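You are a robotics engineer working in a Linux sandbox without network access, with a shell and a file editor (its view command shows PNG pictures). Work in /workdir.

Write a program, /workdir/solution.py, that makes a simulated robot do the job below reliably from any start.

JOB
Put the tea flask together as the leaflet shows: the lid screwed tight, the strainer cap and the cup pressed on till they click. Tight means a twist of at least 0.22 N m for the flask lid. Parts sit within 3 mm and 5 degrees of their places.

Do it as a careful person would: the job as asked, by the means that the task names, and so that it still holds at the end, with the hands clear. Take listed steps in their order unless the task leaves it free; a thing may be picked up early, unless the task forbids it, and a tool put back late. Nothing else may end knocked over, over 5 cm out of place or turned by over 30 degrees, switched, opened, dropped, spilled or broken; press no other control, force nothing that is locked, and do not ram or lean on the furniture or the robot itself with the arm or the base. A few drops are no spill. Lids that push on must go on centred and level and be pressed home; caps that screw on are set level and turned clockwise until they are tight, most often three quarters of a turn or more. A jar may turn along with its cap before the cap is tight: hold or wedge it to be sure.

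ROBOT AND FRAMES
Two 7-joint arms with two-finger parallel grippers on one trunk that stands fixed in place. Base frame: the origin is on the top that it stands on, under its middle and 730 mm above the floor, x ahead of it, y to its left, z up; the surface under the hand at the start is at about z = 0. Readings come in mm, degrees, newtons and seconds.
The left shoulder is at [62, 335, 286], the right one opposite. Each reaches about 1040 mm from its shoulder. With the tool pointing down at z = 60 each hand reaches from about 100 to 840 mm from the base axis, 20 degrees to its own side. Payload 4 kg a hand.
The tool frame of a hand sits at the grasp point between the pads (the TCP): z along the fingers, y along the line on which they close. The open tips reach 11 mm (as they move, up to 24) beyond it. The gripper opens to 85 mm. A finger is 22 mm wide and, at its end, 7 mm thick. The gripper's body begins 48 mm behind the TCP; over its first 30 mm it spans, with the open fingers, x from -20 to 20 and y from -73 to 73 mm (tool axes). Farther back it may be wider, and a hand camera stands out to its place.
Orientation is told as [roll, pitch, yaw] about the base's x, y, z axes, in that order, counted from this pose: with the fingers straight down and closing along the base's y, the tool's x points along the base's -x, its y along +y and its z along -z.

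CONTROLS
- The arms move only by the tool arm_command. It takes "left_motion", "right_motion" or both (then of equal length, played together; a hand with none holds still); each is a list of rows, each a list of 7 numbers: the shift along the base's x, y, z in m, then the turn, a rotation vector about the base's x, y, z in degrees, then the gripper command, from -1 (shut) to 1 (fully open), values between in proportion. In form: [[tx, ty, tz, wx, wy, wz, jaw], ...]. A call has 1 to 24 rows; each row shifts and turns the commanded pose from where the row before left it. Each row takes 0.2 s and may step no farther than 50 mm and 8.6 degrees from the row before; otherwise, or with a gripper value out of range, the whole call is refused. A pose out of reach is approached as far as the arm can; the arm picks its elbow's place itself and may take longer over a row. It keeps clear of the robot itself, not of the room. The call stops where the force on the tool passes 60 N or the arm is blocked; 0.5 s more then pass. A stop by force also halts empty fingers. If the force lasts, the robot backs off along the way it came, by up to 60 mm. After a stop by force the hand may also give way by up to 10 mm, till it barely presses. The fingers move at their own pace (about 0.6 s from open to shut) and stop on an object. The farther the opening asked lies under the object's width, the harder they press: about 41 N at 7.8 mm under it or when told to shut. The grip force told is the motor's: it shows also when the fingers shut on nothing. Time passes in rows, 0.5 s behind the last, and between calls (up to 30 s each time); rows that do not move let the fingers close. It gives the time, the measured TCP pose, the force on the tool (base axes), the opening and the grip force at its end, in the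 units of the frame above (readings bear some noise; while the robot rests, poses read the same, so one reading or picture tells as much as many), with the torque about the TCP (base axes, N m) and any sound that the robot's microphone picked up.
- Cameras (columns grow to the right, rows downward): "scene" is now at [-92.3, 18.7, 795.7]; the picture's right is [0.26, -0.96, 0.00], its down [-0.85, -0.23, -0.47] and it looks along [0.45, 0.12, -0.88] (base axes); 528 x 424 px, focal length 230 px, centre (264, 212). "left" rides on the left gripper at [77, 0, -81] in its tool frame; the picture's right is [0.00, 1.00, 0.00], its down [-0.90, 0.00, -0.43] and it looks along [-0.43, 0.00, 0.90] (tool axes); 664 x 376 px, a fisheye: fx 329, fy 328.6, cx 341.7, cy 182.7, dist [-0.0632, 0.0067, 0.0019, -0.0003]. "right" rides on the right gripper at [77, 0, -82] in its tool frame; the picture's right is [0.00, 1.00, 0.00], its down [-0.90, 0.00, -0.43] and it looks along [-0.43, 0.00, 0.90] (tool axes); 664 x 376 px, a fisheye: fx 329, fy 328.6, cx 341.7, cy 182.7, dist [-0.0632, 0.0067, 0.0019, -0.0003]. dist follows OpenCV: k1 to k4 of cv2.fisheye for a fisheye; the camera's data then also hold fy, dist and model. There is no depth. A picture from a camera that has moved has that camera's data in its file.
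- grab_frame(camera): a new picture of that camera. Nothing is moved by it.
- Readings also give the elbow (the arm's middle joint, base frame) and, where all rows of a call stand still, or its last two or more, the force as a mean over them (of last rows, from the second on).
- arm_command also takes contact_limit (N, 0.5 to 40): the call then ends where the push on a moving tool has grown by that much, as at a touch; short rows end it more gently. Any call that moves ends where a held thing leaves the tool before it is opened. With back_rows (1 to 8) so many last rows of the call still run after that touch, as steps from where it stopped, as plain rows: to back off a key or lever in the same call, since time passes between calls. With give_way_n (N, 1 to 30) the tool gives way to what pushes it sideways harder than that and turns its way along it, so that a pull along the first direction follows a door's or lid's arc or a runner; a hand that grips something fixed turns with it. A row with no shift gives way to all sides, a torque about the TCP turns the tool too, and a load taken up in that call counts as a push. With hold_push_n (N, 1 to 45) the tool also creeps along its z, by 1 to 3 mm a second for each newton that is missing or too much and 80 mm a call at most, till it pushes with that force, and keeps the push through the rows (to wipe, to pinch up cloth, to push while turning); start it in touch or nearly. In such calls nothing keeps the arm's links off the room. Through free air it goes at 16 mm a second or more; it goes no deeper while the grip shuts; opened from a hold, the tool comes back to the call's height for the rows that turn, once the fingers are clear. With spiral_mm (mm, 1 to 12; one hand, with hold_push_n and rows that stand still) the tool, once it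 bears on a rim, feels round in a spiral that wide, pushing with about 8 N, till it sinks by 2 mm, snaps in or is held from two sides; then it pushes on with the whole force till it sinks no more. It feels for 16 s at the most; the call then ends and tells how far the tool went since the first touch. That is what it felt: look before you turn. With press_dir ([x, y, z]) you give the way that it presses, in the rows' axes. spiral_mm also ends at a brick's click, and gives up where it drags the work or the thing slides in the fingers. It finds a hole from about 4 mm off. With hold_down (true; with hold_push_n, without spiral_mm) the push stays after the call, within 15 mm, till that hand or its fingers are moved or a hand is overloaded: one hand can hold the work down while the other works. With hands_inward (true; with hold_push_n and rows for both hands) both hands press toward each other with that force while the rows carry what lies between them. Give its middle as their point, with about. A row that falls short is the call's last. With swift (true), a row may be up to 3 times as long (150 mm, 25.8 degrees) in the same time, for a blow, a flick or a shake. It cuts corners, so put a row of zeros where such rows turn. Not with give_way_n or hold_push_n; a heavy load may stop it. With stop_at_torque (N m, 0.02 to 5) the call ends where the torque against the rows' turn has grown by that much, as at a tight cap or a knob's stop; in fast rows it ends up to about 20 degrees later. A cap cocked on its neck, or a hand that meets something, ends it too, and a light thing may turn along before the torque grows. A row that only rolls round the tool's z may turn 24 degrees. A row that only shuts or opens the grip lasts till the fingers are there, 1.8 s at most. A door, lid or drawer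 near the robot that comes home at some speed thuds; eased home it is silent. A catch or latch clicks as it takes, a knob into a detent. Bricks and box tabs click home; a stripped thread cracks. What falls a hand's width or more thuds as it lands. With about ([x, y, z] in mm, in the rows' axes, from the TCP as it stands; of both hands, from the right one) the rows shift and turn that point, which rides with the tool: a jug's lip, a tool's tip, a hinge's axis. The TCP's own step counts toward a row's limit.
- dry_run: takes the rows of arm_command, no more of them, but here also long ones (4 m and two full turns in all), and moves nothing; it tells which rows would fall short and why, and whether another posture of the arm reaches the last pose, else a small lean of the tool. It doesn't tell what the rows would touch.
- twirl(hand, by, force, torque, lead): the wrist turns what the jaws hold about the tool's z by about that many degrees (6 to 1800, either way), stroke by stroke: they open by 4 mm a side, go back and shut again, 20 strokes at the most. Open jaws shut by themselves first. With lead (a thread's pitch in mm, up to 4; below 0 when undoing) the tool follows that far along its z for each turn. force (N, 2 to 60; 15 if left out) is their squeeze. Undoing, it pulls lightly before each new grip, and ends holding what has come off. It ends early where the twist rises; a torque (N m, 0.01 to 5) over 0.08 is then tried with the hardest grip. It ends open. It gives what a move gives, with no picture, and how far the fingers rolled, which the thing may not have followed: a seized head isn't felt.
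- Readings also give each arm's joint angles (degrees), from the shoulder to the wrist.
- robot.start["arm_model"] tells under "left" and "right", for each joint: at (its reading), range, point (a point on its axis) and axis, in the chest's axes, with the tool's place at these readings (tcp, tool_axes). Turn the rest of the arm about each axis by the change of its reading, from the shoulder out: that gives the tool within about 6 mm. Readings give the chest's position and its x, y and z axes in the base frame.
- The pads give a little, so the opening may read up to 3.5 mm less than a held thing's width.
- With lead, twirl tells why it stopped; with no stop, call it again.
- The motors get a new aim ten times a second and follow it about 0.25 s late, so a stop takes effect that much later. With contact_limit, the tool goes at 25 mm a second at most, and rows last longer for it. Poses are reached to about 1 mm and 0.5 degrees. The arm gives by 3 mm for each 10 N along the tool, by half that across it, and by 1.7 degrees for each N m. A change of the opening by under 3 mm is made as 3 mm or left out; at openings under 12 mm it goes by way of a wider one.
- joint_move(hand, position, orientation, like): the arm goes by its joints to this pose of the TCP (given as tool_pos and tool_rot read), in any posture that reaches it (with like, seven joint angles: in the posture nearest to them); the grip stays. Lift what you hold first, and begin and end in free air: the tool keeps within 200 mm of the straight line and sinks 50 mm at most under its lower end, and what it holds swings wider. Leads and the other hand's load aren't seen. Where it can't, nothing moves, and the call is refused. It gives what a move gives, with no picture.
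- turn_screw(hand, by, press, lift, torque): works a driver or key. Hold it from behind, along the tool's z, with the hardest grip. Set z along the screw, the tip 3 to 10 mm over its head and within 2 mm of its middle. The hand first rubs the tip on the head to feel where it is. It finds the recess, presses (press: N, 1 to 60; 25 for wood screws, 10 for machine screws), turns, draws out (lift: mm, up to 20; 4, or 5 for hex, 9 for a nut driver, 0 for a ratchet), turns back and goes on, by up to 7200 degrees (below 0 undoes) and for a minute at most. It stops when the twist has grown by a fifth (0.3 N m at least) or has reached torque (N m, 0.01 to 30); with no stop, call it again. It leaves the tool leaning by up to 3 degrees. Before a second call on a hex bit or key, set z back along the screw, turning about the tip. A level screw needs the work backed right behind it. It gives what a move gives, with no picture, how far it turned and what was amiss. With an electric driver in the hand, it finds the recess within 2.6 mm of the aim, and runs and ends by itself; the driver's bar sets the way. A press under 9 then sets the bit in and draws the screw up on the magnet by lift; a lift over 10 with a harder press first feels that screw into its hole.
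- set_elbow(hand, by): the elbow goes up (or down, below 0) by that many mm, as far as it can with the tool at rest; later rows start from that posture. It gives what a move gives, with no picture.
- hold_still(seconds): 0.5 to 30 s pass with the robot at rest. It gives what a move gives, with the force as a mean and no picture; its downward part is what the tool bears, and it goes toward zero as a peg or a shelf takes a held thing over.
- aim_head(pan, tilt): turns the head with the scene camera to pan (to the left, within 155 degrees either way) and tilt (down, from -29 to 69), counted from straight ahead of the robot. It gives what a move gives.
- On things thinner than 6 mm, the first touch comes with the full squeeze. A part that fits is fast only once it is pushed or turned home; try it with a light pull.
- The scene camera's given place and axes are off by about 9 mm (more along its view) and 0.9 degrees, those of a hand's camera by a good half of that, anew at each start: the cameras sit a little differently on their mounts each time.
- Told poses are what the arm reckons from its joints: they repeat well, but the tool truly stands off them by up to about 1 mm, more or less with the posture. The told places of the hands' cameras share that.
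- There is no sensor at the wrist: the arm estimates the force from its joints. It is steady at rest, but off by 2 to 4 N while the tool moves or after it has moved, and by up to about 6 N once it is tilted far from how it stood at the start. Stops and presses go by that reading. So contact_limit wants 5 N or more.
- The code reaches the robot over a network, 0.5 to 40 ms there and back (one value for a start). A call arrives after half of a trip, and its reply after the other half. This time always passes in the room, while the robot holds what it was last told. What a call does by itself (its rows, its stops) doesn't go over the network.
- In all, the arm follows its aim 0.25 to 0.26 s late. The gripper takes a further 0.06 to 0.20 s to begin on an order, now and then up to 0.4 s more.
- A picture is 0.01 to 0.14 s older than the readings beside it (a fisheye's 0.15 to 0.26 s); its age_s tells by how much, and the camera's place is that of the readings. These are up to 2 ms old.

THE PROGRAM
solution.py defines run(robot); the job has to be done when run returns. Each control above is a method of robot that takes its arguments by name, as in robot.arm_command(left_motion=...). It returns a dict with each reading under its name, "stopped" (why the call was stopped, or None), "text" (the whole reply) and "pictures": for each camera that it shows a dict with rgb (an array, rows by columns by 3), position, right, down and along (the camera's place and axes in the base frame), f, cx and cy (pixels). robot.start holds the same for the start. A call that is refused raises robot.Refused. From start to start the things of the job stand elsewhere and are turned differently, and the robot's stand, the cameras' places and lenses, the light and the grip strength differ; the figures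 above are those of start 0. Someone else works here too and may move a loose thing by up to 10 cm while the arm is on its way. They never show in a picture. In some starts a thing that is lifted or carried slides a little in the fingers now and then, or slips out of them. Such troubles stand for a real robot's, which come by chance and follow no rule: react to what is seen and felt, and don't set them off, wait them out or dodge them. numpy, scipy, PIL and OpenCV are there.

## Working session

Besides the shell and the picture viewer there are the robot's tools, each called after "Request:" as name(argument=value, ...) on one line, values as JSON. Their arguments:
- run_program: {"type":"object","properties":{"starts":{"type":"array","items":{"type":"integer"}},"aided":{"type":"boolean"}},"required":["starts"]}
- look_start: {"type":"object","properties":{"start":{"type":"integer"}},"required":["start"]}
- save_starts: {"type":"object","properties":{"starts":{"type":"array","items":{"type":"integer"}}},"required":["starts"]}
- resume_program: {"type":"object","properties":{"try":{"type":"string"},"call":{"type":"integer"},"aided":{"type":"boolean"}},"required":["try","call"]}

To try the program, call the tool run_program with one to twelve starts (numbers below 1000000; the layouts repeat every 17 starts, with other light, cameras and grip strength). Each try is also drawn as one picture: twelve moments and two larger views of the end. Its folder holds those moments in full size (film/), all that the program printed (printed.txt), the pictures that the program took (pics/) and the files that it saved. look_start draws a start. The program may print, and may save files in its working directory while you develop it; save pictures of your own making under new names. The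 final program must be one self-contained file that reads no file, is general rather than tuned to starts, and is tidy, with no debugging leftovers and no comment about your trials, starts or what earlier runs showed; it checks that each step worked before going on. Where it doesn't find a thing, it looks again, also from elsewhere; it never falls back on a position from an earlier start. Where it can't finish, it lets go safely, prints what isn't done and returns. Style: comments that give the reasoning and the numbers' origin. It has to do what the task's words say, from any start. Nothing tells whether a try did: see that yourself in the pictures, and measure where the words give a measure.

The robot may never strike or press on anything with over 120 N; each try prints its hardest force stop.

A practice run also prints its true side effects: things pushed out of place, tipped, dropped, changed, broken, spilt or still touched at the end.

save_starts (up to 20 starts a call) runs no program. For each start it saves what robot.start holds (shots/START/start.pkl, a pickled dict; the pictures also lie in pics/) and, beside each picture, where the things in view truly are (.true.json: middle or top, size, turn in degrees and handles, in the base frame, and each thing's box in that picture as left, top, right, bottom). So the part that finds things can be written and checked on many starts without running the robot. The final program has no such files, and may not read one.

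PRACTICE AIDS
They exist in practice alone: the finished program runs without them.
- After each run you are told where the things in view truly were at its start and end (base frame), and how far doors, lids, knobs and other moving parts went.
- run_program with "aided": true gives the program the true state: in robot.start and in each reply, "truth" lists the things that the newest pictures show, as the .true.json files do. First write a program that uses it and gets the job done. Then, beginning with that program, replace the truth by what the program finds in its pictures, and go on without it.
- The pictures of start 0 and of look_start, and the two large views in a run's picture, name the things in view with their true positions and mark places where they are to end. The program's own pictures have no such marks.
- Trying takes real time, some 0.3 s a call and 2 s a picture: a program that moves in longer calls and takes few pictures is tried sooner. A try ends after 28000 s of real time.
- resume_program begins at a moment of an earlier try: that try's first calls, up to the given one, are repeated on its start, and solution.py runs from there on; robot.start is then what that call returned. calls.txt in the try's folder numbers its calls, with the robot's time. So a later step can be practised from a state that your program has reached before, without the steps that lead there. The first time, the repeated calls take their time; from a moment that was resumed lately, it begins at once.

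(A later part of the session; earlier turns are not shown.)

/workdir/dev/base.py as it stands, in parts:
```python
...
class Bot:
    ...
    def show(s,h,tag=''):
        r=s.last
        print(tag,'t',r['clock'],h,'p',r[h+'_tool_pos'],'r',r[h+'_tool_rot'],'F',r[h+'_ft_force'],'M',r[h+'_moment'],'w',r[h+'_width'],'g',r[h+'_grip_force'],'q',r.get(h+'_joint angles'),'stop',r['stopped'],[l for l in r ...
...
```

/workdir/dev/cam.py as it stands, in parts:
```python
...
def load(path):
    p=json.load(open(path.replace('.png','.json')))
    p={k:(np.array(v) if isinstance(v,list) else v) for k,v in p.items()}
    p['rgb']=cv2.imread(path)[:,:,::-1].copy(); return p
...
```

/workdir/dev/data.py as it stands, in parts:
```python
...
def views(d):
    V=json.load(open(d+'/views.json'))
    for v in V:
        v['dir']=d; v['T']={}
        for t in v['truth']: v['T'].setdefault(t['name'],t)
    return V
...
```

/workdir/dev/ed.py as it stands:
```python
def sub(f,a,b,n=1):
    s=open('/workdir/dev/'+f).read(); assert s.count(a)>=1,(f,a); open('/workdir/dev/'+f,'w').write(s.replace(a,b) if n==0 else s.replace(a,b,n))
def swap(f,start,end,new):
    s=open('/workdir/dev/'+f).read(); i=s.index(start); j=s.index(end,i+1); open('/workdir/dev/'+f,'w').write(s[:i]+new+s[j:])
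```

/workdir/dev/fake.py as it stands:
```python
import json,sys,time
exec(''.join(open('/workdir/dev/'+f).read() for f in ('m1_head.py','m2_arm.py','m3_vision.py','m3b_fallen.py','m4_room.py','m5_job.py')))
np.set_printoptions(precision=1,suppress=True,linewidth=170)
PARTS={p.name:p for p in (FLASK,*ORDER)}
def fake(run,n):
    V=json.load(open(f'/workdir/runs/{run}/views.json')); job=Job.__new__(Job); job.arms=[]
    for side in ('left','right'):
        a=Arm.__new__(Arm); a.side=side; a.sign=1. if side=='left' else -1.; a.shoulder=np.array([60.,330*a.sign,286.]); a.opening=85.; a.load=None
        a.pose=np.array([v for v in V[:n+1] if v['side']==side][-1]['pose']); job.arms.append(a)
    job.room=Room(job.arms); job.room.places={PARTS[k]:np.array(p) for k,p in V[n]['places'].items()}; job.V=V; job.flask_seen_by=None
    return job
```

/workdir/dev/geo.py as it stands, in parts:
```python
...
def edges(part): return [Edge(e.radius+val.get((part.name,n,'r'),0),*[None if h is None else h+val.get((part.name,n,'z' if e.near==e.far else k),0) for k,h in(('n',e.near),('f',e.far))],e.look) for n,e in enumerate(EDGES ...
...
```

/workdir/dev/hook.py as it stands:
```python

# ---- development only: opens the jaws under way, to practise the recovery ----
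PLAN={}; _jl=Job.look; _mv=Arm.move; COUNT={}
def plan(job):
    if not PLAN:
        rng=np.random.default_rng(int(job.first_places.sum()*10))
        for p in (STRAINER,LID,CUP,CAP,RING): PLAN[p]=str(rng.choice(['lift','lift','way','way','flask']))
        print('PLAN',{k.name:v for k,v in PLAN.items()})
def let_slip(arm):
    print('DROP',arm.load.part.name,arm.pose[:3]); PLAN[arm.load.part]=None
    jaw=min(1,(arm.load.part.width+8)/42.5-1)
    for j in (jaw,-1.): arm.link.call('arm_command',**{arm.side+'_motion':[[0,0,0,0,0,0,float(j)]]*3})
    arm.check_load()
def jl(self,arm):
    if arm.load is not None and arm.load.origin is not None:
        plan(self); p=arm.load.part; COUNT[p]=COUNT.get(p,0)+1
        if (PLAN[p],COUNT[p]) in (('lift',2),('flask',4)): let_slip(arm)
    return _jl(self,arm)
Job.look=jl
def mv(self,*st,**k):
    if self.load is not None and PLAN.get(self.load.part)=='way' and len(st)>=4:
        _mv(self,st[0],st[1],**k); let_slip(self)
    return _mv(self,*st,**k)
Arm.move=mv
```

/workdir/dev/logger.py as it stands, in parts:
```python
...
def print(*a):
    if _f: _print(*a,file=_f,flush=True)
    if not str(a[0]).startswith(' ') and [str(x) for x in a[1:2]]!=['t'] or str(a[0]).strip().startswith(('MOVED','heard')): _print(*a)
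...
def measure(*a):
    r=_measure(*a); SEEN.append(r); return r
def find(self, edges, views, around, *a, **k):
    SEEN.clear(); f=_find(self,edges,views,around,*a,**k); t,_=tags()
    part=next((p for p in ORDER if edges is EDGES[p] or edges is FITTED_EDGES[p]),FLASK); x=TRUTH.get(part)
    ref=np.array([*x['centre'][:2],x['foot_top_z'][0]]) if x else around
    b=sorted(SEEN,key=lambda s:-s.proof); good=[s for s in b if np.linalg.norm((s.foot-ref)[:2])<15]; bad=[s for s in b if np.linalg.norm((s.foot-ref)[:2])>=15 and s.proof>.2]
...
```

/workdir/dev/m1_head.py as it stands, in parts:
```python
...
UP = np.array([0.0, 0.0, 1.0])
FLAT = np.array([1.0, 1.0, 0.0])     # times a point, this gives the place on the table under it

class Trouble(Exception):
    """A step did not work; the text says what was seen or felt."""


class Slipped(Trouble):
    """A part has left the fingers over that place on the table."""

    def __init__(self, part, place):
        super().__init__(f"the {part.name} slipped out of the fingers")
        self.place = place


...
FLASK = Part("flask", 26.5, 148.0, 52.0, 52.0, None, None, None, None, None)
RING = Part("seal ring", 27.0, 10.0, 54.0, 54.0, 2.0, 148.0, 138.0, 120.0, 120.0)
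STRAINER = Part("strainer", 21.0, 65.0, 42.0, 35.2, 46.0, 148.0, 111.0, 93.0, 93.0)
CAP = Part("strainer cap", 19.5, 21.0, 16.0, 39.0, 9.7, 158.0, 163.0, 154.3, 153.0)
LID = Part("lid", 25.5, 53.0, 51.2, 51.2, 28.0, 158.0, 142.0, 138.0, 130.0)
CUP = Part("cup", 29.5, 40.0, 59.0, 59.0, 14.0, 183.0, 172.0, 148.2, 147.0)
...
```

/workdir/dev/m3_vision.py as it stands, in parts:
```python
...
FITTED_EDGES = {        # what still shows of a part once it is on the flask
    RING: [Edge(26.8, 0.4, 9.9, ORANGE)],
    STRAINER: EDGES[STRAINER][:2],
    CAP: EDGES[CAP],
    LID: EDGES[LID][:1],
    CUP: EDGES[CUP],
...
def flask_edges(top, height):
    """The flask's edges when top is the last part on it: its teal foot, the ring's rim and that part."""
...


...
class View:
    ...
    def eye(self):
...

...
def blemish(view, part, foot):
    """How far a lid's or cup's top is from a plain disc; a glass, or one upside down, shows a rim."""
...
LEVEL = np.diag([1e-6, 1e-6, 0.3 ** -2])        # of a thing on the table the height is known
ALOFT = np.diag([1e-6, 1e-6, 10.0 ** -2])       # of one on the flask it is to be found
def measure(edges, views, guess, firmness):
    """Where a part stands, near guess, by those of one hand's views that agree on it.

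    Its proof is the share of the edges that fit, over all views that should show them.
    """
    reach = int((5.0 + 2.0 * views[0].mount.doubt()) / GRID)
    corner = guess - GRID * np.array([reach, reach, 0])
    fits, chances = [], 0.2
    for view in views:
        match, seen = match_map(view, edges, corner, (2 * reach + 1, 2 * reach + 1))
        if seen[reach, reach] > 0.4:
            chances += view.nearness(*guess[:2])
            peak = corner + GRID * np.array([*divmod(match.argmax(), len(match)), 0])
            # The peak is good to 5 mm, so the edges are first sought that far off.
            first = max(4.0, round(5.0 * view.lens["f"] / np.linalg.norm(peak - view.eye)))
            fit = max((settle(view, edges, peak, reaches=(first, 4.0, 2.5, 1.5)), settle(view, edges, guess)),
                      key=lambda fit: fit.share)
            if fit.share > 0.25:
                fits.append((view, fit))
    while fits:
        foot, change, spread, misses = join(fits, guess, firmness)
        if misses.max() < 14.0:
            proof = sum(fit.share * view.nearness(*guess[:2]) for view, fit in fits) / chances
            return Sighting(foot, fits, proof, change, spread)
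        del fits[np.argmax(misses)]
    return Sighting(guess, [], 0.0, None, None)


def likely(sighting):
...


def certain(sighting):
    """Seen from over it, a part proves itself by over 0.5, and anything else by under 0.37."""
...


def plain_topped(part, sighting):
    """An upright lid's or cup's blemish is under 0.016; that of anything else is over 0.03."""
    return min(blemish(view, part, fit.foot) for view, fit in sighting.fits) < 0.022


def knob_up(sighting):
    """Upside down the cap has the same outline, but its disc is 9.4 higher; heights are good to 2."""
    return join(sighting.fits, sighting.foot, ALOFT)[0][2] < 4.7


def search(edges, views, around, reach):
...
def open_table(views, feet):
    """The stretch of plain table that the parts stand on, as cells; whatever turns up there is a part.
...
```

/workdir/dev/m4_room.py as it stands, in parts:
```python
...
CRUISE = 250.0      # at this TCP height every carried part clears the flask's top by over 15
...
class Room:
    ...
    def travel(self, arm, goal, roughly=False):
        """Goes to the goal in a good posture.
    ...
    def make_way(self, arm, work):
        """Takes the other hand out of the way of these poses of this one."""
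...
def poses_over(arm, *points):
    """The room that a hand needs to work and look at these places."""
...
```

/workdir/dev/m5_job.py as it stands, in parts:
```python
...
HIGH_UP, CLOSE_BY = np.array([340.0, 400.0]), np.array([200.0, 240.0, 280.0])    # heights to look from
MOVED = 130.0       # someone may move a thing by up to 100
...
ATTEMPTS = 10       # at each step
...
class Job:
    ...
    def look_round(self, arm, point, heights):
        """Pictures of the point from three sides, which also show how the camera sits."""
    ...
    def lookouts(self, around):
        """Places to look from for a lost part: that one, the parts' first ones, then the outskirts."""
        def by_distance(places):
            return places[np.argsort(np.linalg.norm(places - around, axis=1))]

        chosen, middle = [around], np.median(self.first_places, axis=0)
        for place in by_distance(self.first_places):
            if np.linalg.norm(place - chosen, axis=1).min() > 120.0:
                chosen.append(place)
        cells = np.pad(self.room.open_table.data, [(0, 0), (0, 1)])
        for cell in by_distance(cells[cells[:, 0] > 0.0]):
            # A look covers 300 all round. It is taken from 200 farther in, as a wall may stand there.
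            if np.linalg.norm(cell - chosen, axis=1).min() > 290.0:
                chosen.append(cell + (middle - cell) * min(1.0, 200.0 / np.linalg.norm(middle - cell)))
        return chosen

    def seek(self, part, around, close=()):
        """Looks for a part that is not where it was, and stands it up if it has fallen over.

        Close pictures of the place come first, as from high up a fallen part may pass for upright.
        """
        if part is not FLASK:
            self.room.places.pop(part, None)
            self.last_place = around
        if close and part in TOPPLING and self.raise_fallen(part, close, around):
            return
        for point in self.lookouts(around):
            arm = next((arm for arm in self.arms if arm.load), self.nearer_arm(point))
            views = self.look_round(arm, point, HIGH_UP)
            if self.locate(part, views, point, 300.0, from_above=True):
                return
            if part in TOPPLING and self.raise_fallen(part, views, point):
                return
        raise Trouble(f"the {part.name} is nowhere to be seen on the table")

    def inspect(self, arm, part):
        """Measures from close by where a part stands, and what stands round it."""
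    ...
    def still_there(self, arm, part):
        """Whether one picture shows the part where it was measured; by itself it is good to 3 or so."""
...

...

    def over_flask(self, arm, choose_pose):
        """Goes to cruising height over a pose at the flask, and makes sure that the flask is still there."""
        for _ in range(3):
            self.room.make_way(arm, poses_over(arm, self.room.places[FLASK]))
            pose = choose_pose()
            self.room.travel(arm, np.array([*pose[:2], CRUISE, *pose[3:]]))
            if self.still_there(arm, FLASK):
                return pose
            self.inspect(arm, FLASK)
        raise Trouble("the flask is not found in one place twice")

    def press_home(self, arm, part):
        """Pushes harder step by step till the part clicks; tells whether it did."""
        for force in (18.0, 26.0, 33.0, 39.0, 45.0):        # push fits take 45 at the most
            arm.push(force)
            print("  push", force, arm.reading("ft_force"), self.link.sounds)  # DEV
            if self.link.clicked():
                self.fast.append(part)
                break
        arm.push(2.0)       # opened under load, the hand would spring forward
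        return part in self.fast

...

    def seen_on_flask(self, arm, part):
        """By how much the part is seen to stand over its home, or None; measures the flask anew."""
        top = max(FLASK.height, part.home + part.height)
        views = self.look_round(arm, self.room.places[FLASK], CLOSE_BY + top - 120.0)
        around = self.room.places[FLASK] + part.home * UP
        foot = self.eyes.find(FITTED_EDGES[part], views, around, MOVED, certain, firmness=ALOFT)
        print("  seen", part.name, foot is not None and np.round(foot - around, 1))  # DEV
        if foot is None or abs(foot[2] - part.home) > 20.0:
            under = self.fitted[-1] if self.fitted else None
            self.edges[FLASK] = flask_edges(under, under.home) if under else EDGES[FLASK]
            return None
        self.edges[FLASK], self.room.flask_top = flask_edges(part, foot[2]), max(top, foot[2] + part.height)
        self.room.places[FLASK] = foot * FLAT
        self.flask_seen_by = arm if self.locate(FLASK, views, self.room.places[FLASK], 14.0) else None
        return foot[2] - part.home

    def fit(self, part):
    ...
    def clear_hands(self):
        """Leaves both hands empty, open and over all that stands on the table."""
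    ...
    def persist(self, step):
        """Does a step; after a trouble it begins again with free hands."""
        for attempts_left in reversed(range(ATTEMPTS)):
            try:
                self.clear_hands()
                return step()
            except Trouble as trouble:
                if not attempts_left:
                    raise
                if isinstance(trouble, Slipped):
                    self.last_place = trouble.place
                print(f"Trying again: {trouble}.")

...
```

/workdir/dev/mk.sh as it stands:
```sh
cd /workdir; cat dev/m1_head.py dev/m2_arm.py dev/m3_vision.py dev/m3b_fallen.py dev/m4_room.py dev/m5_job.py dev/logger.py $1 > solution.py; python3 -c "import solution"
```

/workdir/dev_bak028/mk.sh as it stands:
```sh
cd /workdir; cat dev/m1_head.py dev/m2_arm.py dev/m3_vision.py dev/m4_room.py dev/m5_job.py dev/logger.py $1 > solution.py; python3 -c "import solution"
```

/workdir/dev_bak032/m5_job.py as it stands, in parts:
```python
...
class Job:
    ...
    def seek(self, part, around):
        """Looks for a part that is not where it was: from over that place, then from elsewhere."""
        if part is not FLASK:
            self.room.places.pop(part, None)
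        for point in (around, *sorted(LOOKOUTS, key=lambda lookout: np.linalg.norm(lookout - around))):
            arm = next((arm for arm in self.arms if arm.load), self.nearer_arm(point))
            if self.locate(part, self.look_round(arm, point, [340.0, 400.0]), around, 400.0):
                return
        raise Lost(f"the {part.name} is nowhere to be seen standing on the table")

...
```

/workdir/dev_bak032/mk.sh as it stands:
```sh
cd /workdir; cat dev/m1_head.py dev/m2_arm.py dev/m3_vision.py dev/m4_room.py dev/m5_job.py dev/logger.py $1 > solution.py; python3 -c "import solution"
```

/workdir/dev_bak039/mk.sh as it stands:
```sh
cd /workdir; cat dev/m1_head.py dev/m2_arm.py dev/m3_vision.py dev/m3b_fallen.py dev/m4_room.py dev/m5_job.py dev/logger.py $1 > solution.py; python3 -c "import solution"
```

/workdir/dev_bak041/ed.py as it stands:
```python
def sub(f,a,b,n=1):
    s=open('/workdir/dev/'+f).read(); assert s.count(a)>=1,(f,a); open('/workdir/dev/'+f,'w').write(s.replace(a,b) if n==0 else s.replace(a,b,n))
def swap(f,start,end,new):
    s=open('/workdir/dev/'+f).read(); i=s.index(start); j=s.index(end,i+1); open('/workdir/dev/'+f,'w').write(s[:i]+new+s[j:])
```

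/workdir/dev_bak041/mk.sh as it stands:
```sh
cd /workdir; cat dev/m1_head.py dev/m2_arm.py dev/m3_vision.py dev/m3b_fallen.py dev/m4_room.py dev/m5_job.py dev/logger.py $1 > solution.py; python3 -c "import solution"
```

```bash
cd /workdir && sed -i 's/^    with Pool.*/    R=sum(map(work,runs),[])/' dev/bl2.py && time python3 dev/bl2.py && cat > dev/bl3.py <<'EOF'
import pickle,numpy as np,collections
R=pickle.load(open('/tmp/bl2.pkl','rb'))
a=np.radians(np.arange(0,360,12)); r=np.arange(6.,33.)
X=(r[:,None]*np.cos(a)); Y=(r[:,None]*np.sin(a))
def rough(l,deg,n=14):
    x,y=X[:n].ravel()/20,Y[:n].ravel()/20; B=np.column_stack([x**i*y**j for i in range(deg+1) for j in range(deg+1-i)]); v=l[:n].ravel()
    return np.std(v-B@np.linalg.lstsq(B,v,rcond=None)[0])
def rim(l): return np.median(np.minimum(l[11:14].mean(0),l[24:].mean(0))-l[15:23].min(0))
F={'old':lambda e:min(e['old']),'r1min':lambda e:min(rough(l,1) for l in e['pol']),'r2min':lambda e:min(rough(l,2) for l in e['pol']),'r2med':lambda e:np.median([rough(l,2) for l in e['pol']]),
 'r3med':lambda e:np.median([rough(l,3) for l in e['pol']]),'rimmin':lambda e:min(rim(l) for l in e['pol']),
 'new':lambda e:min(rough(l,2)+.2*max(rim(l)-.05,0) for l in e['pol'])}
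G=collections.defaultdict(list)
for e in R: G[e['name'],e['inv'],e['high']].append(e)
for k in sorted(G):
    print(k,len(G[k]))
    for n,f in F.items():
        v=np.sort([f(e) for e in G[k]]); up='flask' in k[0] and not k[1]
        print('    ',n,np.round(v[::-1][:6] if up else v[:6],3),'med %.3f'%np.median(v))
EOF
python3 dev/bl3.py
```

```text
928
('dimpled guest glass', False, False) 23
     old [0.058 0.059 0.062 0.066 0.071 0.077] med 0.087
     r1min [0.028 0.028 0.028 0.028 0.029 0.029] med 0.032
     r2min [0.017 0.018 0.019 0.019 0.019 0.019] med 0.021
     r2med [0.024 0.026 0.026 0.026 0.027 0.028] med 0.030
     r3med [0.018 0.018 0.018 0.019 0.019 0.019] med 0.021
     rimmin [0.173 0.179 0.185 0.2   0.226 0.238] med 0.311
     new [0.055 0.057 0.059 0.061 0.068 0.068] med 0.080
('dimpled guest glass', False, True) 133
     old [0.024 0.024 0.025 0.027 0.027 0.028] med 0.058
     r1min [0.013 0.016 0.018 0.018 0.019 0.019] med 0.028
     r2min [0.007 0.008 0.009 0.009 0.01  0.011] med 0.015
     r2med [0.009 0.01  0.011 0.012 0.012 0.012] med 0.020
     r3med [0.008 0.008 0.008 0.008 0.008 0.008] med 0.015
     rimmin [-0.026 -0.003 -0.002 -0.002  0.003  0.008] med 0.185
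     new [0.013 0.013 0.013 0.014 0.014 0.015] med 0.046
('flask cup', False, False) 111
     old [0.018 0.018 0.016 0.015 0.015 0.015] med 0.008
     r1min [0.015 0.015 0.015 0.014 0.014 0.014] med 0.008
     r2min [0.013 0.013 0.012 0.012 0.011 0.011] med 0.005
     r2med [0.016 0.014 0.012 0.012 0.012 0.012] med 0.006
     r3med [0.014 0.013 0.011 0.011 0.011 0.011] med 0.005
     rimmin [0.066 0.066 0.062 0.061 0.056 0.054] med 0.018
     new [0.014 0.013 0.013 0.013 0.013 0.012] med 0.006
('flask cup', False, True) 207
     old [0.015 0.015 0.014 0.011 0.011 0.01 ] med 0.006
     r1min [0.015 0.014 0.013 0.011 0.011 0.01 ] med 0.006
     r2min [0.014 0.01  0.01  0.009 0.009 0.009] med 0.004
     r2med [0.112 0.09  0.072 0.072 0.066 0.045] med 0.005
     r3med [0.089 0.066 0.059 0.057 0.051 0.039] med 0.005
     rimmin [0.054 0.04  0.038 0.038 0.038 0.035] med 0.008
     new [0.014 0.012 0.011 0.01  0.009 0.009] med 0.004
('flask cup', True, False) 2
     old [0.171 0.183] med 0.177
     r1min [0.171 0.183] med 0.177
     r2min [0.095 0.095] med 0.095
     r2med [0.106 0.115] med 0.110
     r3med [0.092 0.094] med 0.093
     rimmin [-0.002  0.027] med 0.013
     new [0.095 0.095] med 0.095
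('flask cup', True, True) 2
     old [0.127 0.139] med 0.133
     r1min [0.099 0.113] med 0.106
     r2min [0.043 0.06 ] med 0.051
     r2med [0.076 0.084] med 0.080
     r3med [0.052 0.078] med 0.065
     rimmin [-0.013  0.104] med 0.045
     new [0.071 0.084] med 0.077
('flask lid', False, False) 136
     old [0.028 0.026 0.022 0.022 0.021 0.019] med 0.005
     r1min [0.017 0.011 0.01  0.01  0.01  0.01 ] med 0.002
     r2min [0.01  0.01  0.009 0.009 0.009 0.009] med 0.002
     r2med [0.038 0.013 0.011 0.011 0.011 0.01 ] med 0.004
     r3med [0.033 0.012 0.01  0.009 0.009 0.009] med 0.004
     rimmin [0.136 0.13  0.128 0.126 0.125 0.122] med 0.022
     new [0.026 0.025 0.022 0.022 0.019 0.017] med 0.004
('flask lid', False, True) 200
     old [0.018 0.013 0.013 0.012 0.012 0.012] med 0.004
     r1min [0.012 0.012 0.012 0.012 0.011 0.01 ] med 0.004
     r2min [0.011 0.011 0.011 0.01  0.009 0.009] med 0.003
     r2med [0.038 0.018 0.015 0.014 0.014 0.012] med 0.004
     r3med [0.032 0.014 0.013 0.013 0.013 0.011] med 0.003
     rimmin [0.127 0.083 0.069 0.065 0.064 0.063] med 0.010
     new [0.018 0.013 0.011 0.011 0.011 0.01 ] med 0.003
('flask lid', True, False) 5
     old [0.107 0.115 0.12  0.17  0.172] med 0.120
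     r1min [0.082 0.107 0.111 0.135 0.137] med 0.111
     r2min [0.058 0.063 0.064 0.067 0.068] med 0.064
     r2med [0.097 0.109 0.175 0.193 0.208] med 0.175
     r3med [0.069 0.082 0.098 0.103 0.139] med 0.098
     rimmin [-0.012 -0.005 -0.     0.037  0.04 ] med -0.000
     new [0.072 0.073 0.084 0.1   0.105] med 0.084
('flask lid', True, True) 3
     old [0.068 0.097 0.102] med 0.097
     r1min [0.068 0.079 0.095] med 0.079
     r2min [0.047 0.062 0.069] med 0.062
     r2med [0.063 0.078 0.085] med 0.078
     r3med [0.046 0.057 0.067] med 0.057
     rimmin [-0.003  0.036  0.038] med 0.036
     new [0.048 0.069 0.081] med 0.069
('guest cup', False, False) 6
     old [0.089 0.092 0.093 0.098 0.101 0.114] med 0.096
     r1min [0.089 0.092 0.093 0.098 0.101 0.114] med 0.096
     r2min [0.058 0.059 0.06  0.062 0.064 0.08 ] med 0.061
     r2med [0.061 0.067 0.07  0.076 0.082 0.083] med 0.073
     r3med [0.047 0.056 0.06  0.066 0.067 0.067] med 0.063
     rimmin [-0.149 -0.111 -0.103 -0.094 -0.08  -0.008] med -0.099
     new [0.058 0.059 0.06  0.062 0.064 0.08 ] med 0.061
('guest cup', False, True) 60
     old [0.043 0.043 0.045 0.046 0.049 0.05 ] med 0.074
     r1min [0.043 0.043 0.045 0.046 0.049 0.05 ] med 0.074
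     r2min [0.013 0.013 0.016 0.022 0.023 0.027] med 0.037
     r2med [0.02  0.021 0.022 0.029 0.031 0.031] med 0.055
     r3med [0.013 0.014 0.015 0.019 0.02  0.021] med 0.039
     rimmin [-0.182 -0.155 -0.154 -0.144 -0.142 -0.141] med -0.093
     new [0.013 0.013 0.016 0.022 0.023 0.027] med 0.037
('tall guest glass', False, False) 1
     old [0.071] med 0.071
     r1min [0.024] med 0.024
     r2min [0.014] med 0.014
     r2med [0.017] med 0.017
     r3med [0.011] med 0.011
     rimmin [0.274] med 0.274
     new [0.064] med 0.064
('tall guest glass', False, True) 39
     old [0.015 0.016 0.016 0.017 0.017 0.017] med 0.024
     r1min [0.006 0.006 0.007 0.008 0.011 0.014] med 0.022
     r2min [0.005 0.005 0.006 0.007 0.007 0.008] med 0.015
     r2med [0.01  0.011 0.011 0.012 0.012 0.013] med 0.026
     r3med [0.008 0.009 0.009 0.009 0.01  0.01 ] med 0.023
     rimmin [-0.03  -0.03  -0.029 -0.028 -0.027 -0.027] med -0.007
     new [0.008 0.009 0.009 0.012 0.013 0.014] med 0.021
real	1m23.282s
user	1m20.101s
sys	0m2.203s
```

```bash
cd /workdir && python3 - <<'EOF'
exec(open('dev/ed.py').read())
swap('m3_vision.py','def plain_topped','def knob_up','''def plain_topped(part, sighting):
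    """From close by an upright lid's or cup's blemish is under 0.03, and anything else's over 0.055.

    From high up, blur halves both.
    """
    return any(blemish(view, part, fit.foot) < (0.044 if view.eye[2] < 390.0 else 0.022)
               for view, fit in sighting.fits)


''')
sub('m3_vision.py',"        if seen[reach, reach] > 0.4:\n","        if seen[reach, reach] > 0.3:        # a lid held over the flask hides all but 0.4 of it\n")
swap('m5_job.py','    def over_flask','    def press_home','''    def over_flask(self, arm, choose_pose):
        """Goes to cruising height over a pose at the flask, and makes sure that the flask is still there."""
        confirmed = False       # a load may hide it from straight above; then a look round has to do
        for _ in range(3):
            before = self.room.places[FLASK]
            self.room.make_way(arm, poses_over(arm, before))
            pose = choose_pose()
            self.room.travel(arm, np.array([*pose[:2], CRUISE, *pose[3:]]))
            if self.still_there(arm, FLASK) or confirmed:
                return pose
            self.inspect(arm, FLASK)
            confirmed = np.linalg.norm(self.room.places[FLASK] - before) < 2.0
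        raise Trouble("the flask is not found in one place twice")

''')
EOF
sh dev/mk.sh
```

```text
(no output)
```

Request:
resume_program(try="041_start66", call=567, aided=true)

```text
start 66: the program ran to its end; ended at 3046 s after 1364 calls; force stops 0; side effects: none; picture: runs/049_start66/film.png
truly, at the start (base frame, mm): tea flask middle [318.0, -196.0, 74.0], turned 23.0 degrees; seal ring middle [229.0, 149.0, 5.0], turned -171.0 degrees; tea strainer middle [304.0, 110.0, 33.0], turned 109.0 degrees; strainer cap middle [146.0, 45.0, 11.0], turned -130.0 degrees; flask lid middle [318.0, 231.0, 27.0], turned 177.0 degrees; flask cup middle [124.0, 149.0, 20.0], turned -170.0 degrees; flask leaflet middle [556.0, 131.0, 133.0], turned -99.0 degrees; tall guest glass middle [392.0, -283.0, 50.0], turned 99.0 degrees; dimpled guest glass middle [310.0, -288.0, 28.0], turned 37.0 degrees; guest cup middle [480.0, -283.0, 36.0], turned -86.0 degrees; guest cup middle [224.0, -283.0, 36.0], turned 111.0 degrees; guest cup middle [311.0, -375.0, 36.0], turned -50.0 degrees; dimpled guest glass middle [395.0, -380.0, 28.0], turned 50.0 degrees; guest cup middle [478.0, -379.0, 36.0], turned 51.0 degrees
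truly, at the end (base frame, mm): tea flask middle [323.0, -192.0, 74.0], turned 23.0 degrees; seal ring middle [323.0, -192.0, 125.0], turned -123.0 degrees; tea strainer middle [322.0, -192.0, 126.0], turned 73.0 degrees; strainer cap middle [322.0, -192.0, 164.0], turned -168.0 degrees; flask cup middle [124.0, 149.0, 20.0], turned -170.0 degrees; tall guest glass middle [392.0, -283.0, 50.0], turned 99.0 degrees; dimpled guest glass middle [310.0, -288.0, 28.0], turned 37.0 degrees; guest cup middle [223.0, -286.0, 36.0], turned 111.0 degrees; guest cup middle [311.0, -375.0, 36.0], turned -50.0 degrees; guest cup middle [480.0, -283.0, 36.0], turned -86.0 degrees; dimpled guest glass middle [395.0, -380.0, 28.0], turned 50.0 degrees; dimpled guest glass middle [225.0, -379.0, 28.0], turned 99.0 degrees; guest cup middle [478.0, -379.0, 36.0], turned 51.0 degrees; flask leaflet middle [556.0, 131.0, 133.0], turned -99.0 degrees; small tray middle [330.0, -565.0, 9.0], turned -90.0 degrees
Trying again: the hand missed the fallen strainer.
Trying again: the strainer cap is nowhere to be seen on the table.
Trying again: the strainer cap does not click.
Trying again: the strainer cap does not click.
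Trying again: the strainer cap does not click.
Trying again: the strainer cap does not click.
Trying again: the strainer cap does not click.
Trying again: the strainer cap does not click.
Trying again: the strainer cap does not click.
Trying again: the strainer cap does not click.
Not done: the strainer cap does not click. Still to be fitted: strainer cap, lid, cup.
```

```bash
cd /workdir && cat > dev/res66.py <<'EOF'


def run(robot):
    """dev: goes on after the lid has rolled away, with the state that the job would have had"""
    job=Job(robot); old={RING:(229,149),STRAINER:(304,110),CAP:(146,45),LID:(318,231)}; loc=Job.locate
    def fake(self,part,*a,**k):
        if part in old: self.room.places[part]=np.array([*old[part],0.]); return True
        return loc(self,part,*a,**k)
    Job.locate=fake; job.edges[FLASK]=flask_edges(CAP,CAP.home); job.persist(job.survey); Job.locate=loc
    for p in old: job.room.places.pop(p)
    job.fitted=[RING,STRAINER,CAP]; job.fast=[CAP]; job.room.flask_top=174.; job.last_place=np.array([300.,150.,0.])
    print('LOOKOUTS',np.array(job.lookouts(job.last_place))[:,:2].astype(int).tolist())
    try:
        for part in (LID,CUP):
            job.link.sounds.clear(); job.persist(partial(job.fit,part))
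    except Trouble as e: print('TROUBLE',e)
EOF
sh dev/mk.sh dev/res66.py
```

```text
(no output)
```

Request:
resume_program(try="041_start66", call=567, aided=true)

```text
start 66: the program ran to its end; ended at 7134 s after 3769 calls; force stops 0; side effects: none; picture: runs/050_start66/film.png
truly, at the start (base frame, mm): tea flask middle [318.0, -196.0, 74.0], turned 23.0 degrees; seal ring middle [229.0, 149.0, 5.0], turned -171.0 degrees; tea strainer middle [304.0, 110.0, 33.0], turned 109.0 degrees; strainer cap middle [146.0, 45.0, 11.0], turned -130.0 degrees; flask lid middle [318.0, 231.0, 27.0], turned 177.0 degrees; flask cup middle [124.0, 149.0, 20.0], turned -170.0 degrees; flask leaflet middle [556.0, 131.0, 133.0], turned -99.0 degrees; tall guest glass middle [392.0, -283.0, 50.0], turned 99.0 degrees; dimpled guest glass middle [310.0, -288.0, 28.0], turned 37.0 degrees; guest cup middle [480.0, -283.0, 36.0], turned -86.0 degrees; guest cup middle [224.0, -283.0, 36.0], turned 111.0 degrees; guest cup middle [311.0, -375.0, 36.0], turned -50.0 degrees; dimpled guest glass middle [395.0, -380.0, 28.0], turned 50.0 degrees; guest cup middle [478.0, -379.0, 36.0], turned 51.0 degrees
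truly, at the end (base frame, mm): tea flask middle [318.0, -196.0, 74.0], turned 23.0 degrees; seal ring middle [318.0, -195.0, 125.0], turned -123.0 degrees; tea strainer middle [318.0, -195.0, 126.0], turned 73.0 degrees; strainer cap middle [318.0, -195.0, 164.0], turned -169.0 degrees; flask lid middle [258.0, 681.0, 25.0], turned 113.0 degrees; flask cup middle [124.0, 149.0, 20.0], turned -170.0 degrees; guest cup middle [224.0, -283.0, 36.0], turned 111.0 degrees; dimpled guest glass middle [310.0, -288.0, 28.0], turned 37.0 degrees; tall guest glass middle [392.0, -283.0, 50.0], turned 99.0 degrees; guest cup middle [311.0, -375.0, 36.0], turned -50.0 degrees; dimpled guest glass middle [225.0, -379.0, 28.0], turned 99.0 degrees; wire guard middle [180.0, 750.0, 145.0], turned -90.0 degrees; thumb nut middle [180.0, 750.0, 131.0], turned -90.0 degrees; guest cup middle [480.0, -283.0, 36.0], turned -86.0 degrees; dimpled guest glass middle [395.0, -380.0, 28.0], turned 50.0 degrees; new propeller middle [180.0, 750.0, 104.0], turned -90.0 degrees
LOOKOUTS [[300, 150], [123, 149], [321, -198], [350, 225], [193, 265], [302, 322], [430, 277], [170, 21], [454, -25], [170, 353], [316, 412], [137, -64], [477, 355], [550, -38], [157, 444], [474, -163], [566, 393], [170, -211], [594, -125], [136, 533], [580, -240]]
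Trying again: the flask is not found in one place twice.
Trying again: the lid is nowhere to be seen on the table.
Trying again: the lid is nowhere to be seen on the table.
Trying again: the lid is nowhere to be seen on the table.
Trying again: the lid is nowhere to be seen on the table.
Trying again: the lid is nowhere to be seen on the table.
Trying again: the lid is nowhere to be seen on the table.
Trying again: the lid is nowhere to be seen on the table.
Trying again: the lid is nowhere to be seen on the table.
TROUBLE the lid is nowhere to be seen on the table
```

```bash
cd /workdir; cut -c1-170 runs/050_start66/log.txt | sed -n 1,200p | grep -v -E 'find .*locate/(seek|raise_fallen) lid NONE' | sed -n 7,60p; python3 - <<'EOF'
import json,numpy as np
V=json.load(open('/workdir/runs/050_start66/views.json'))
c=[(np.linalg.norm(np.array(v['cam']['position'][:2])-[258,681]),v['n'],[round(x) for x in v['pose']]) for v in V[:220] if any(t['name']=='flask lid' for t in v['truth'])]
print(sorted(c)[:8])
EOF
```

```text
    find 13 seen_on_flask/fit lid [ -37.7 -763.3  139.6] (0.65/1 [200 -81]) d8.1
  seen lid [-101.   116.1    4.6]
    find 13 locate/seen_on_flask flask NONE d8.1
    find 14 still_there/over_flask flask NONE d8.1
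    find 17 locate/inspect flask NONE 0.14/1 d8.1
    find 20 locate/seek flask NONE d8.1
    find 23 locate/seek flask [ 3.7 -2.8 -0. ] 0.52/2 d2.8
    find 26 locate/inspect flask NONE d8.1
    find 29 locate/seek flask NONE 0.12/1 d8.1
    find 32 locate/seek flask [ 3.8 -3.2 -0.1] 0.51/2 d2.8
    find 35 locate/inspect flask NONE d8.1
    find 38 locate/seek flask NONE 0.13/1 d8.1
    find 41 locate/seek flask [ 3.8 -3.3 -0. ] 0.52/2 d2.8
    find 44 locate/inspect flask NONE d8.1
    find 47 locate/seek flask NONE 0.10/1 d8.1
    find 50 locate/seek flask [ 3.9 -3.3 -0. ] 0.52/2 d2.7
Trying again: the flask is not found in one place twice.
lid t 1125.6
    find 53 seen_on_flask/fit lid NONE (0.55/1 [218 -81]) d8.1
  seen lid False
    fallen 56 lid 0.31 [ -2. 273.] -87; 0.25 [  8. 271.] inv; 0.23 [434. -57.] 117; ([258.0, 681.0, 25.0], 90) 2s
    fallen 59 lid 0.26 [-11.  292.1] inv; 0.22 [-17.  284.1] -87; 0.21 [ -15.  -128.9] 87; ([258.0, 681.0, 25.0], 90) 2s
    fallen 62 lid 0.28 [69.4 64.7] inv; 0.27 [ 555.4 -317.3] -105; 0.24 [82.4 49.7] 132; ([258.0, 681.0, 25.0], 90) 2s
    fallen 65 lid 0.29 [ 52.5 -69.8] -3; 0.27 [ 64.5 -45.8] -141; 0.26 [433.5 -61.8] inv; ([258.0, 681.0, 25.0], 90) 2s
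    fallen 68 lid 0.27 [ -1.7 277.4] inv; 0.24 [473.3 489.4] -177; 0.24 [451.3 489.4] -177; ([258.0, 681.0, 25.0], 90) 2s
    fallen 71 lid 0.37 [516.2 327.8] inv; 0.32 [520.2 326.8] -9; 0.23 [92.2 83.8] 159; ([258.0, 681.0, 25.0], 90) 2s
    fallen 74 lid 0.12 [506.2 329.8] -9; 0.12 [532.2 378.8] -3; 0.11 [510.2 332.8] inv; ([258.0, 681.0, 25.0], 90) 0s
    fallen 77 lid 0.12 [546.2 380.8] -90; 0.12 [513.2 331.8] inv; 0.10 [550.2 378.8] inv; ([258.0, 681.0, 25.0], 90) 0s
    fallen 80 lid 0.29 [733.1 527.4] 87; 0.26 [592.1 587.4] 99; 0.26 [165.1 167.4] 117; ([258.0, 681.0, 25.0], 90) 1s
    fallen 83 lid 0.33 [-13.1 287.4] -84; 0.30 [-1.1 74.4] -177; 0.28 [ -9.1 288.4] inv; ([258.0, 681.0, 25.0], 90) 2s
    fallen 86 lid 0.09 [-16.1 280.4] 120; 0.07 [ 14.9 252.4] 153; 0.06 [ 31.9 247.4] 162; ([258.0, 681.0, 25.0], 90) 0s
    fallen 89 lid 0.42 [ 290.2 -229.3] inv; 0.34 [ 338.2 -260.3] inv; 0.33 [160.2 151.7] inv; ([258.0, 681.0, 25.0], 90) 2s
    fallen 92 lid 0.14 [ 300.2 -242.3] inv; 0.14 [ 353.2 -237.3] inv; 0.14 [ 319.2 -246.3] 6; ([258.0, 681.0, 25.0], 90) 0s
    fallen 95 lid 0.17 [ 308.2 -242.3] inv; 0.16 [ 312.2 -244.3] -12; 0.14 [ 268.2 -233.3] inv; ([258.0, 681.0, 25.0], 90) 0s
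    find 98 locate/raise_fallen cup [ 0.1 -0.9  0.1] 0.78/3 d2.1
    fallen 98 lid 0.13 [107.2  95.7] -27; 0.11 [ 98.2 100.7] inv; 0.11 [171.2 117.7] 51; ([258.0, 681.0, 25.0], 90) 0s
    fallen 101 lid 0.26 [82.  97.5] -42; 0.25 [  2.  501.5] inv; 0.23 [ -6.  514.5] -63; ([258.0, 681.0, 25.0], 90) 2s
    fallen 104 lid 0.46 [520.  326.5] inv; 0.37 [521.  325.5] -24; 0.27 [146.  172.5] -45; ([258.0, 681.0, 25.0], 90) 1s
    fallen 107 lid 0.12 [522.  378.5] -3; 0.11 [545.  381.5] -90; 0.10 [465.  290.5] 90; ([258.0, 681.0, 25.0], 90) 0s
    fallen 110 lid 0.13 [539.  379.5] 3; 0.12 [507.  333.5] inv; 0.11 [522.  378.5] 0; ([258.0, 681.0, 25.0], 90) 0s
    fallen 113 lid 0.39 [ 352.4 -218.1] inv; 0.34 [ 367.4 -232.1] -129; 0.27 [404.4 219.9] -141; ([258.0, 681.0, 25.0], 90) 1s
    fallen 116 lid 0.20 [ 304.4 -168.1] inv; 0.17 [ 352.4 -152.1] inv; 0.15 [ 352.4 -195.1] inv; ([258.0, 681.0, 25.0], 90) 0s
    fallen 119 lid 0.15 [ 325.4 -237.1] inv; 0.13 [ 312.4 -244.1] -174; 0.12 [ 393.4 -255.1] 3; ([258.0, 681.0, 25.0], 90) 0s
    fallen 122 lid 0.28 [364.9 625.4] 87; 0.24 [521.9 325.4] inv; 0.22 [596.9 593.4] 93; ([258.0, 681.0, 25.0], 90) 1s
    fallen 125 lid 0.44 [ 268.4 -228.6] inv; 0.33 [ 288.4 -220.6] 27; 0.25 [ 243.4 -178.6] inv; ([258.0, 681.0, 25.0], 90) 1s
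    fallen 128 lid 0.12 [ 314.4 -245.6] 177; 0.10 [ 260.4 -203.6] -84; 0.10 [ 283.4 -225.6] -33; ([258.0, 681.0, 25.0], 90) 0s
    fallen 131 lid 0.15 [ 292.4 -185.6] -111; 0.14 [ 348.4 -256.6] -33; 0.14 [ 290.4 -207.6] -66; ([258.0, 681.0, 25.0], 90) 0s
    fallen 134 lid 0.26 [-14.2 653.4] -87; 0.26 [-14.2 616.4] 96; 0.26 [386.8 557.4] -18; ([258.0, 681.0, 25.0], 90) 1s
    fallen 137 lid 0.39 [ 189.7 -300.5] -9; 0.35 [ 269.7 -202.5] -78; 0.32 [167.7 146.5] -57; ([258.0, 681.0, 25.0], 90) 1s
    fallen 140 lid 0.13 [ 196.7 -234.5] -144; 0.12 [ 178.7 -255.5] 63; 0.12 [ 173.7 -289.5] -84; ([258.0, 681.0, 25.0], 90) 0s
    fallen 143 lid 0.28 [ 338.7 -146.5] inv; 0.18 [ 338.7 -140.5] 177; 0.15 [ 320.7 -238.5] 159; ([258.0, 681.0, 25.0], 90) 0s
    find 146 locate/raise_fallen cup [ 0.  -0.7  0.1] 0.82/3 d2.1
    fallen 146 lid 0.12 [113.7  93.5] -21; 0.11 [176.7 125.5] 63; 0.11 [107.7  96.5] inv; ([258.0, 681.0, 25.0], 90) 0s
    fallen 149 lid 0.34 [347.4 664.4] -81; 0.27 [347.4 648.4] -93; 0.21 [364.4 616.4] 93; ([258.0, 681.0, 25.0], 90) 1s
[(np.float64(19.5432852918848), 152, [347, 664, 200, 339, 0]), (np.float64(123.39355736828401), 166, [136, 533, 340, 249, 0]), (np.float64(144.79647785771584), 151, [347, 664, 200, 229, 0]), (np.float64(152.7090043186714), 150, [347, 664, 200, 119, 0]), (np.float64(185.0866013519077), 133, [158, 444, 340, 229, 0]), (np.float64(208.7561496100175), 165, [136, 533, 340, 139, 0]), (np.float64(210.18803486402356), 102, [316, 412, 340, 308, 0]), (np.float64(249.10018065027575), 167, [136, 533, 340, 359, 0])]
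```

```bash
cd /workdir && python3 - <<'EOF'
import cv2,numpy as np
a=[cv2.imread(f'/workdir/runs/050_start66/v{n:03d}.png') for n in (11,12,13,150,152,166)]
cv2.imwrite('/tmp/b.png',np.vstack([np.hstack(a[i:i+2]) for i in (0,2,4)]))
EOF
cut -c1-170 runs/050_start66/log.txt | grep -E ' (149|152|155|158|167|170) '
```

```text
    find 149 locate/seek lid NONE (0.29/2 [393 566]) d2.1
    fallen 149 lid 0.34 [347.4 664.4] -81; 0.27 [347.4 648.4] -93; 0.21 [364.4 616.4] 93; ([258.0, 681.0, 25.0], 90) 1s
    find 152 locate/raise_fallen lid NONE d2.1
    fallen 152 lid 0.14 [364.4 614.4] 90; 0.13 [365.4 632.4] inv; 0.12 [331.4 690.4] 90; ([258.0, 681.0, 25.0], 90) 0s
    find 155 locate/seek lid NONE (0.31/2 [460 -36]) d8.1
    fallen 155 lid 0.55 [12.6 60. ] 177; 0.36 [ 377.6 -180. ] 54; 0.31 [ 377.6 -190. ] inv; ([258.0, 681.0, 25.0], 90) 1s
    find 158 locate/raise_fallen lid NONE d2.1
    fallen 158 lid 0.20 [-11.4  74. ] -174; 0.18 [-11.4  74. ] inv; 0.17 [ 2.6 74. ] inv; ([258.0, 681.0, 25.0], 90) 0s
    find 167 locate/seek lid NONE (0.25/2 [388 609]) d2.1
    fallen 167 lid 0.21 [330.  697.2] 87; 0.19 [ 98.  244.2] -57; 0.18 [121.  291.2] inv; ([258.0, 681.0, 25.0], 90) 1s
    find 170 locate/seek lid NONE (0.24/1 [ 296 -272]) d8.1
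    fallen 170 lid 0.46 [ 270.9 -188.2] inv; 0.31 [ 282.9 -189.2] 168; 0.31 [ 277.9 -133.2] inv; ([258.0, 681.0, 25.0], 90) 1s
```

View /tmp/b.png

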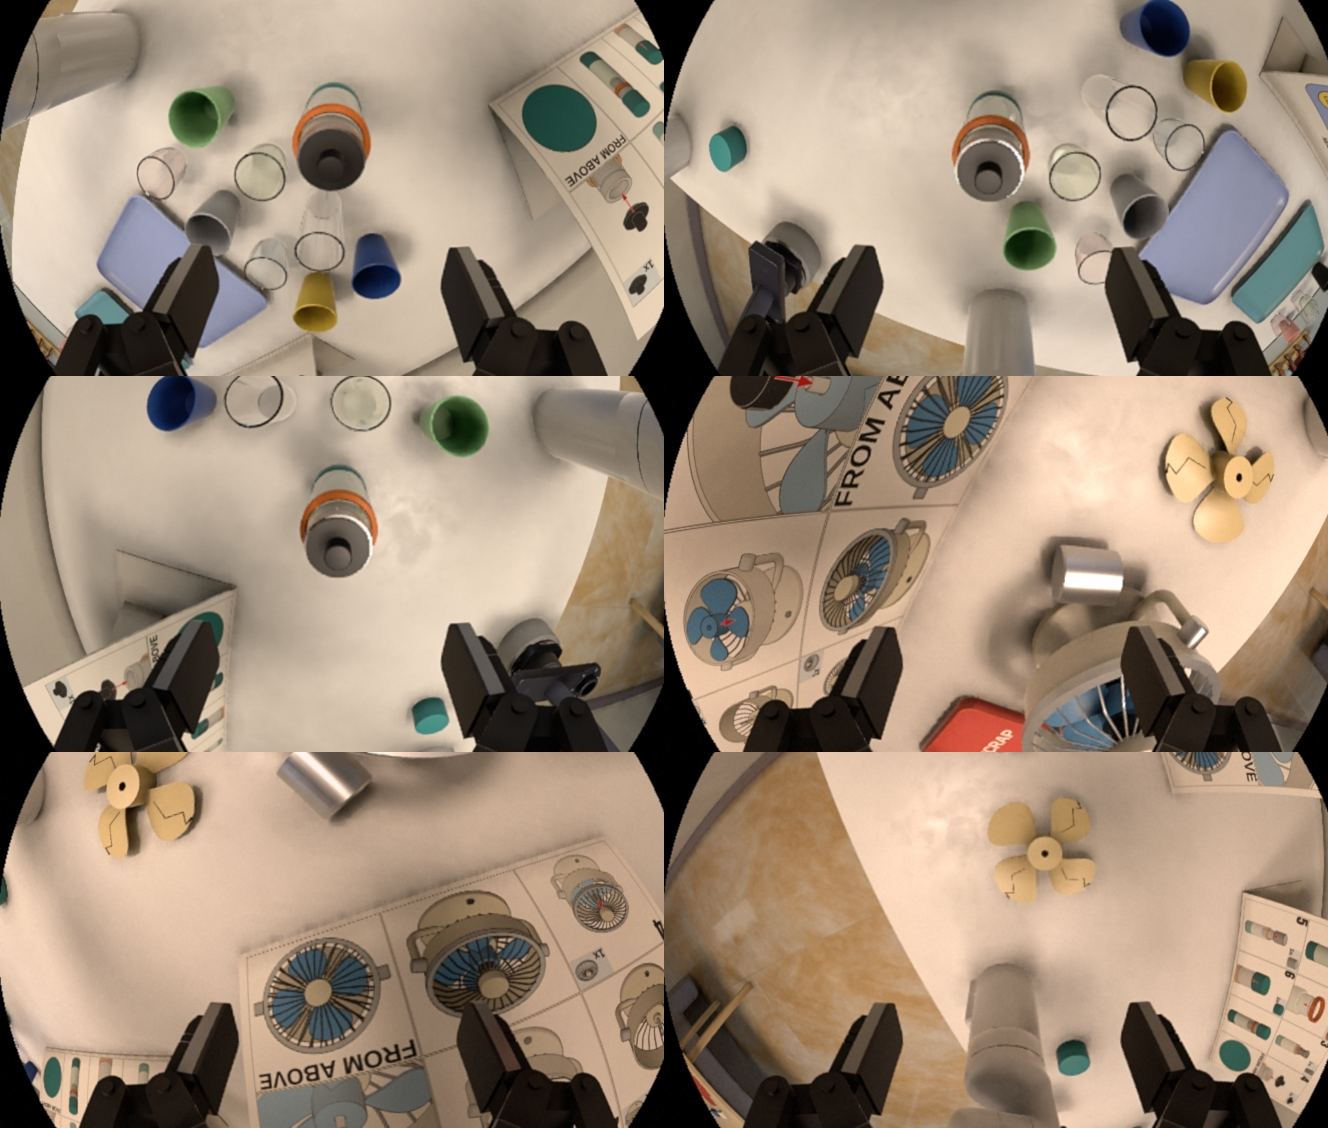

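```bash
cd /workdir && python3 - <<'EOF'
exec(open('dev/ed.py').read())
swap('m5_job.py','    def seen_on_flask','            under = self.fitted','''    def seen_on_flask(self, arm, part):
        """By how much the part is seen to stand over its home, or None; measures the flask anew."""
        def convincing(sighting):
            if not certain(sighting) or abs(sighting.foot[2] - part.home) > 20.0:
                return False
            # Two glasses' rims can pass for one in mid air, so elsewhere the flask has to show under it.
            return (np.linalg.norm((sighting.foot - around) * FLAT) < 15.0
                    or likely(measure(flask_edges(part, part.home)[:3], views, sighting.foot * FLAT, LEVEL)))

        top = max(FLASK.height, part.home + part.height)
        views = self.look_round(arm, self.room.places[FLASK], CLOSE_BY + top - 120.0)
        around = self.room.places[FLASK] + part.home * UP
        foot = self.eyes.find(FITTED_EDGES[part], views, around, MOVED, convincing, firmness=ALOFT)
        print("  seen", part.name, foot is not None and np.round(foot - around, 1))  # DEV
        if foot is None:
''')
swap('m5_job.py','        cells = np.pad(self.room','    def seek','''        cells, near = np.pad(self.room.open_table.data, [(0, 0), (0, 1)]), len(chosen)
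        for cell in by_distance(cells[cells[:, 0] > 0.0])[::-1]:
            # A look covers 300 all round. It is taken from 200 farther in, as a wall may stand there.
            if np.linalg.norm(cell - chosen, axis=1).min() > 290.0:
                chosen.insert(near, cell + (middle - cell) * min(1.0, 200.0 / np.linalg.norm(middle - cell)))
        return chosen

''')
sub('m1_head.py','''class Trouble(Exception):
    """A step did not work; the text says what was seen or felt."""
''','''class Trouble(Exception):
    """A step did not work; the text says what was seen or felt."""

    cost = 1        # in attempts


class Lost(Trouble):
    """A search of the whole table has failed; a second one is worth its time, a third is not."""

    cost = 5
''')
sub('m5_job.py','raise Trouble(f"the {part.name} is nowhere','raise Lost(f"the {part.name} is nowhere')
swap('m5_job.py','        for attempts_left in','                if isinstance(trouble, Slipped)','''        attempts_left = ATTEMPTS
        while True:
            try:
                self.clear_hands()
                return step()
            except Trouble as trouble:
                attempts_left -= trouble.cost
                if attempts_left <= 0:
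                    raise
''')
EOF
cat > dev/lo.py <<'EOF'
import sys; sys.argv=sys.argv[:1]; __name__='x'; exec(open('/workdir/dev/show.py').read()); _views=views; _logged=logged
exec(open('/workdir/dev/fake.py').read())
import glob
for run in ('047_start2','047_start13','047_start4','045_start9','043_start1','043_start11','043_start16','043_start66'):
    V=_views('/workdir/runs/'+run); ov=[v for v in V if v['tag'][:2]==['look_round','survey']][-3:]; job=fake(run,ov[-1]['n']+1)
    job.first_places=np.array(list(job.room.places.values())); job.room.open_table=cKDTree(open_table([_logged(v,False) for v in ov],job.first_places))
    print(run,np.array(job.lookouts(job.room.places[LID]))[:,:2].astype(int).tolist())
EOF
python3 dev/lo.py
```

```text
047_start2 [[364, -79], [386, -201], [580, -53], [143, -160], [595, -175], [130, 169], [778, -258]]
047_start13 [[293, 215], [84, 141], [198, 4], [231, 501], [85, 457], [89, -77], [548, -226]]
047_start4 [[193, -106], [464, -86], [533, -187], [158, 160], [560, -41], [772, -267]]
045_start9 [[269, 441], [264, 593], [110, 557], [239, 759], [175, 223], [521, 549], [596, 190], [309, 975], [86, 974]]
043_start1 [[465, -56], [336, 17], [610, -225], [241, -186], [90, -88], [744, -246], [841, 257]]
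043_start11 [[104, -4], [218, -75], [320, 52], [283, 193], [294, 365], [537, -262]]
043_start16 [[309, 363], [191, 459], [349, 550], [218, 584], [60, 513], [189, 742], [140, 129], [544, 90], [238, 855], [84, 821], [539, 972]]
043_start66 [[318, 231], [228, 149], [145, 44], [315, -196], [548, 503], [113, 541], [113, -100], [586, -246]]
```

```bash
cd /workdir && python3 - <<'EOF'
exec(open('dev/ed.py').read())
sub('m5_job.py','''        for cell in by_distance(cells[cells[:, 0] > 0.0])[::-1]:
''','''        spans = np.min([np.linalg.norm((cells - arm.shoulder) * FLAT, axis=1) for arm in self.arms], axis=0)
        for cell in by_distance(cells[(cells[:, 0] > 0.0) & (spans < 700.0)])[::-1]:      # those in reach
''')
EOF
python3 dev/lo.py; sh dev/mk.sh dev/hook.py
```

```text
047_start2 [[364, -79], [386, -201], [580, -53], [143, -160], [595, -175], [130, 169]]
047_start13 [[293, 215], [84, 141], [198, 4], [231, 501], [85, 457], [89, -77], [548, -226]]
047_start4 [[193, -106], [464, -86], [533, -187], [158, 160]]
045_start9 [[269, 441], [264, 593], [110, 557], [239, 759], [175, 223], [521, 549], [575, 198], [107, 854]]
043_start1 [[465, -56], [336, 17], [610, -225], [241, -186], [90, -88], [631, 220]]
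043_start11 [[104, -4], [218, -75], [320, 52], [283, 193], [294, 365], [537, -262]]
043_start16 [[309, 363], [191, 459], [349, 550], [218, 584], [60, 513], [189, 742], [140, 129], [544, 90], [325, 752], [84, 821]]
043_start66 [[318, 231], [228, 149], [145, 44], [315, -196], [548, 503], [113, 541], [113, -100], [586, -246]]
```

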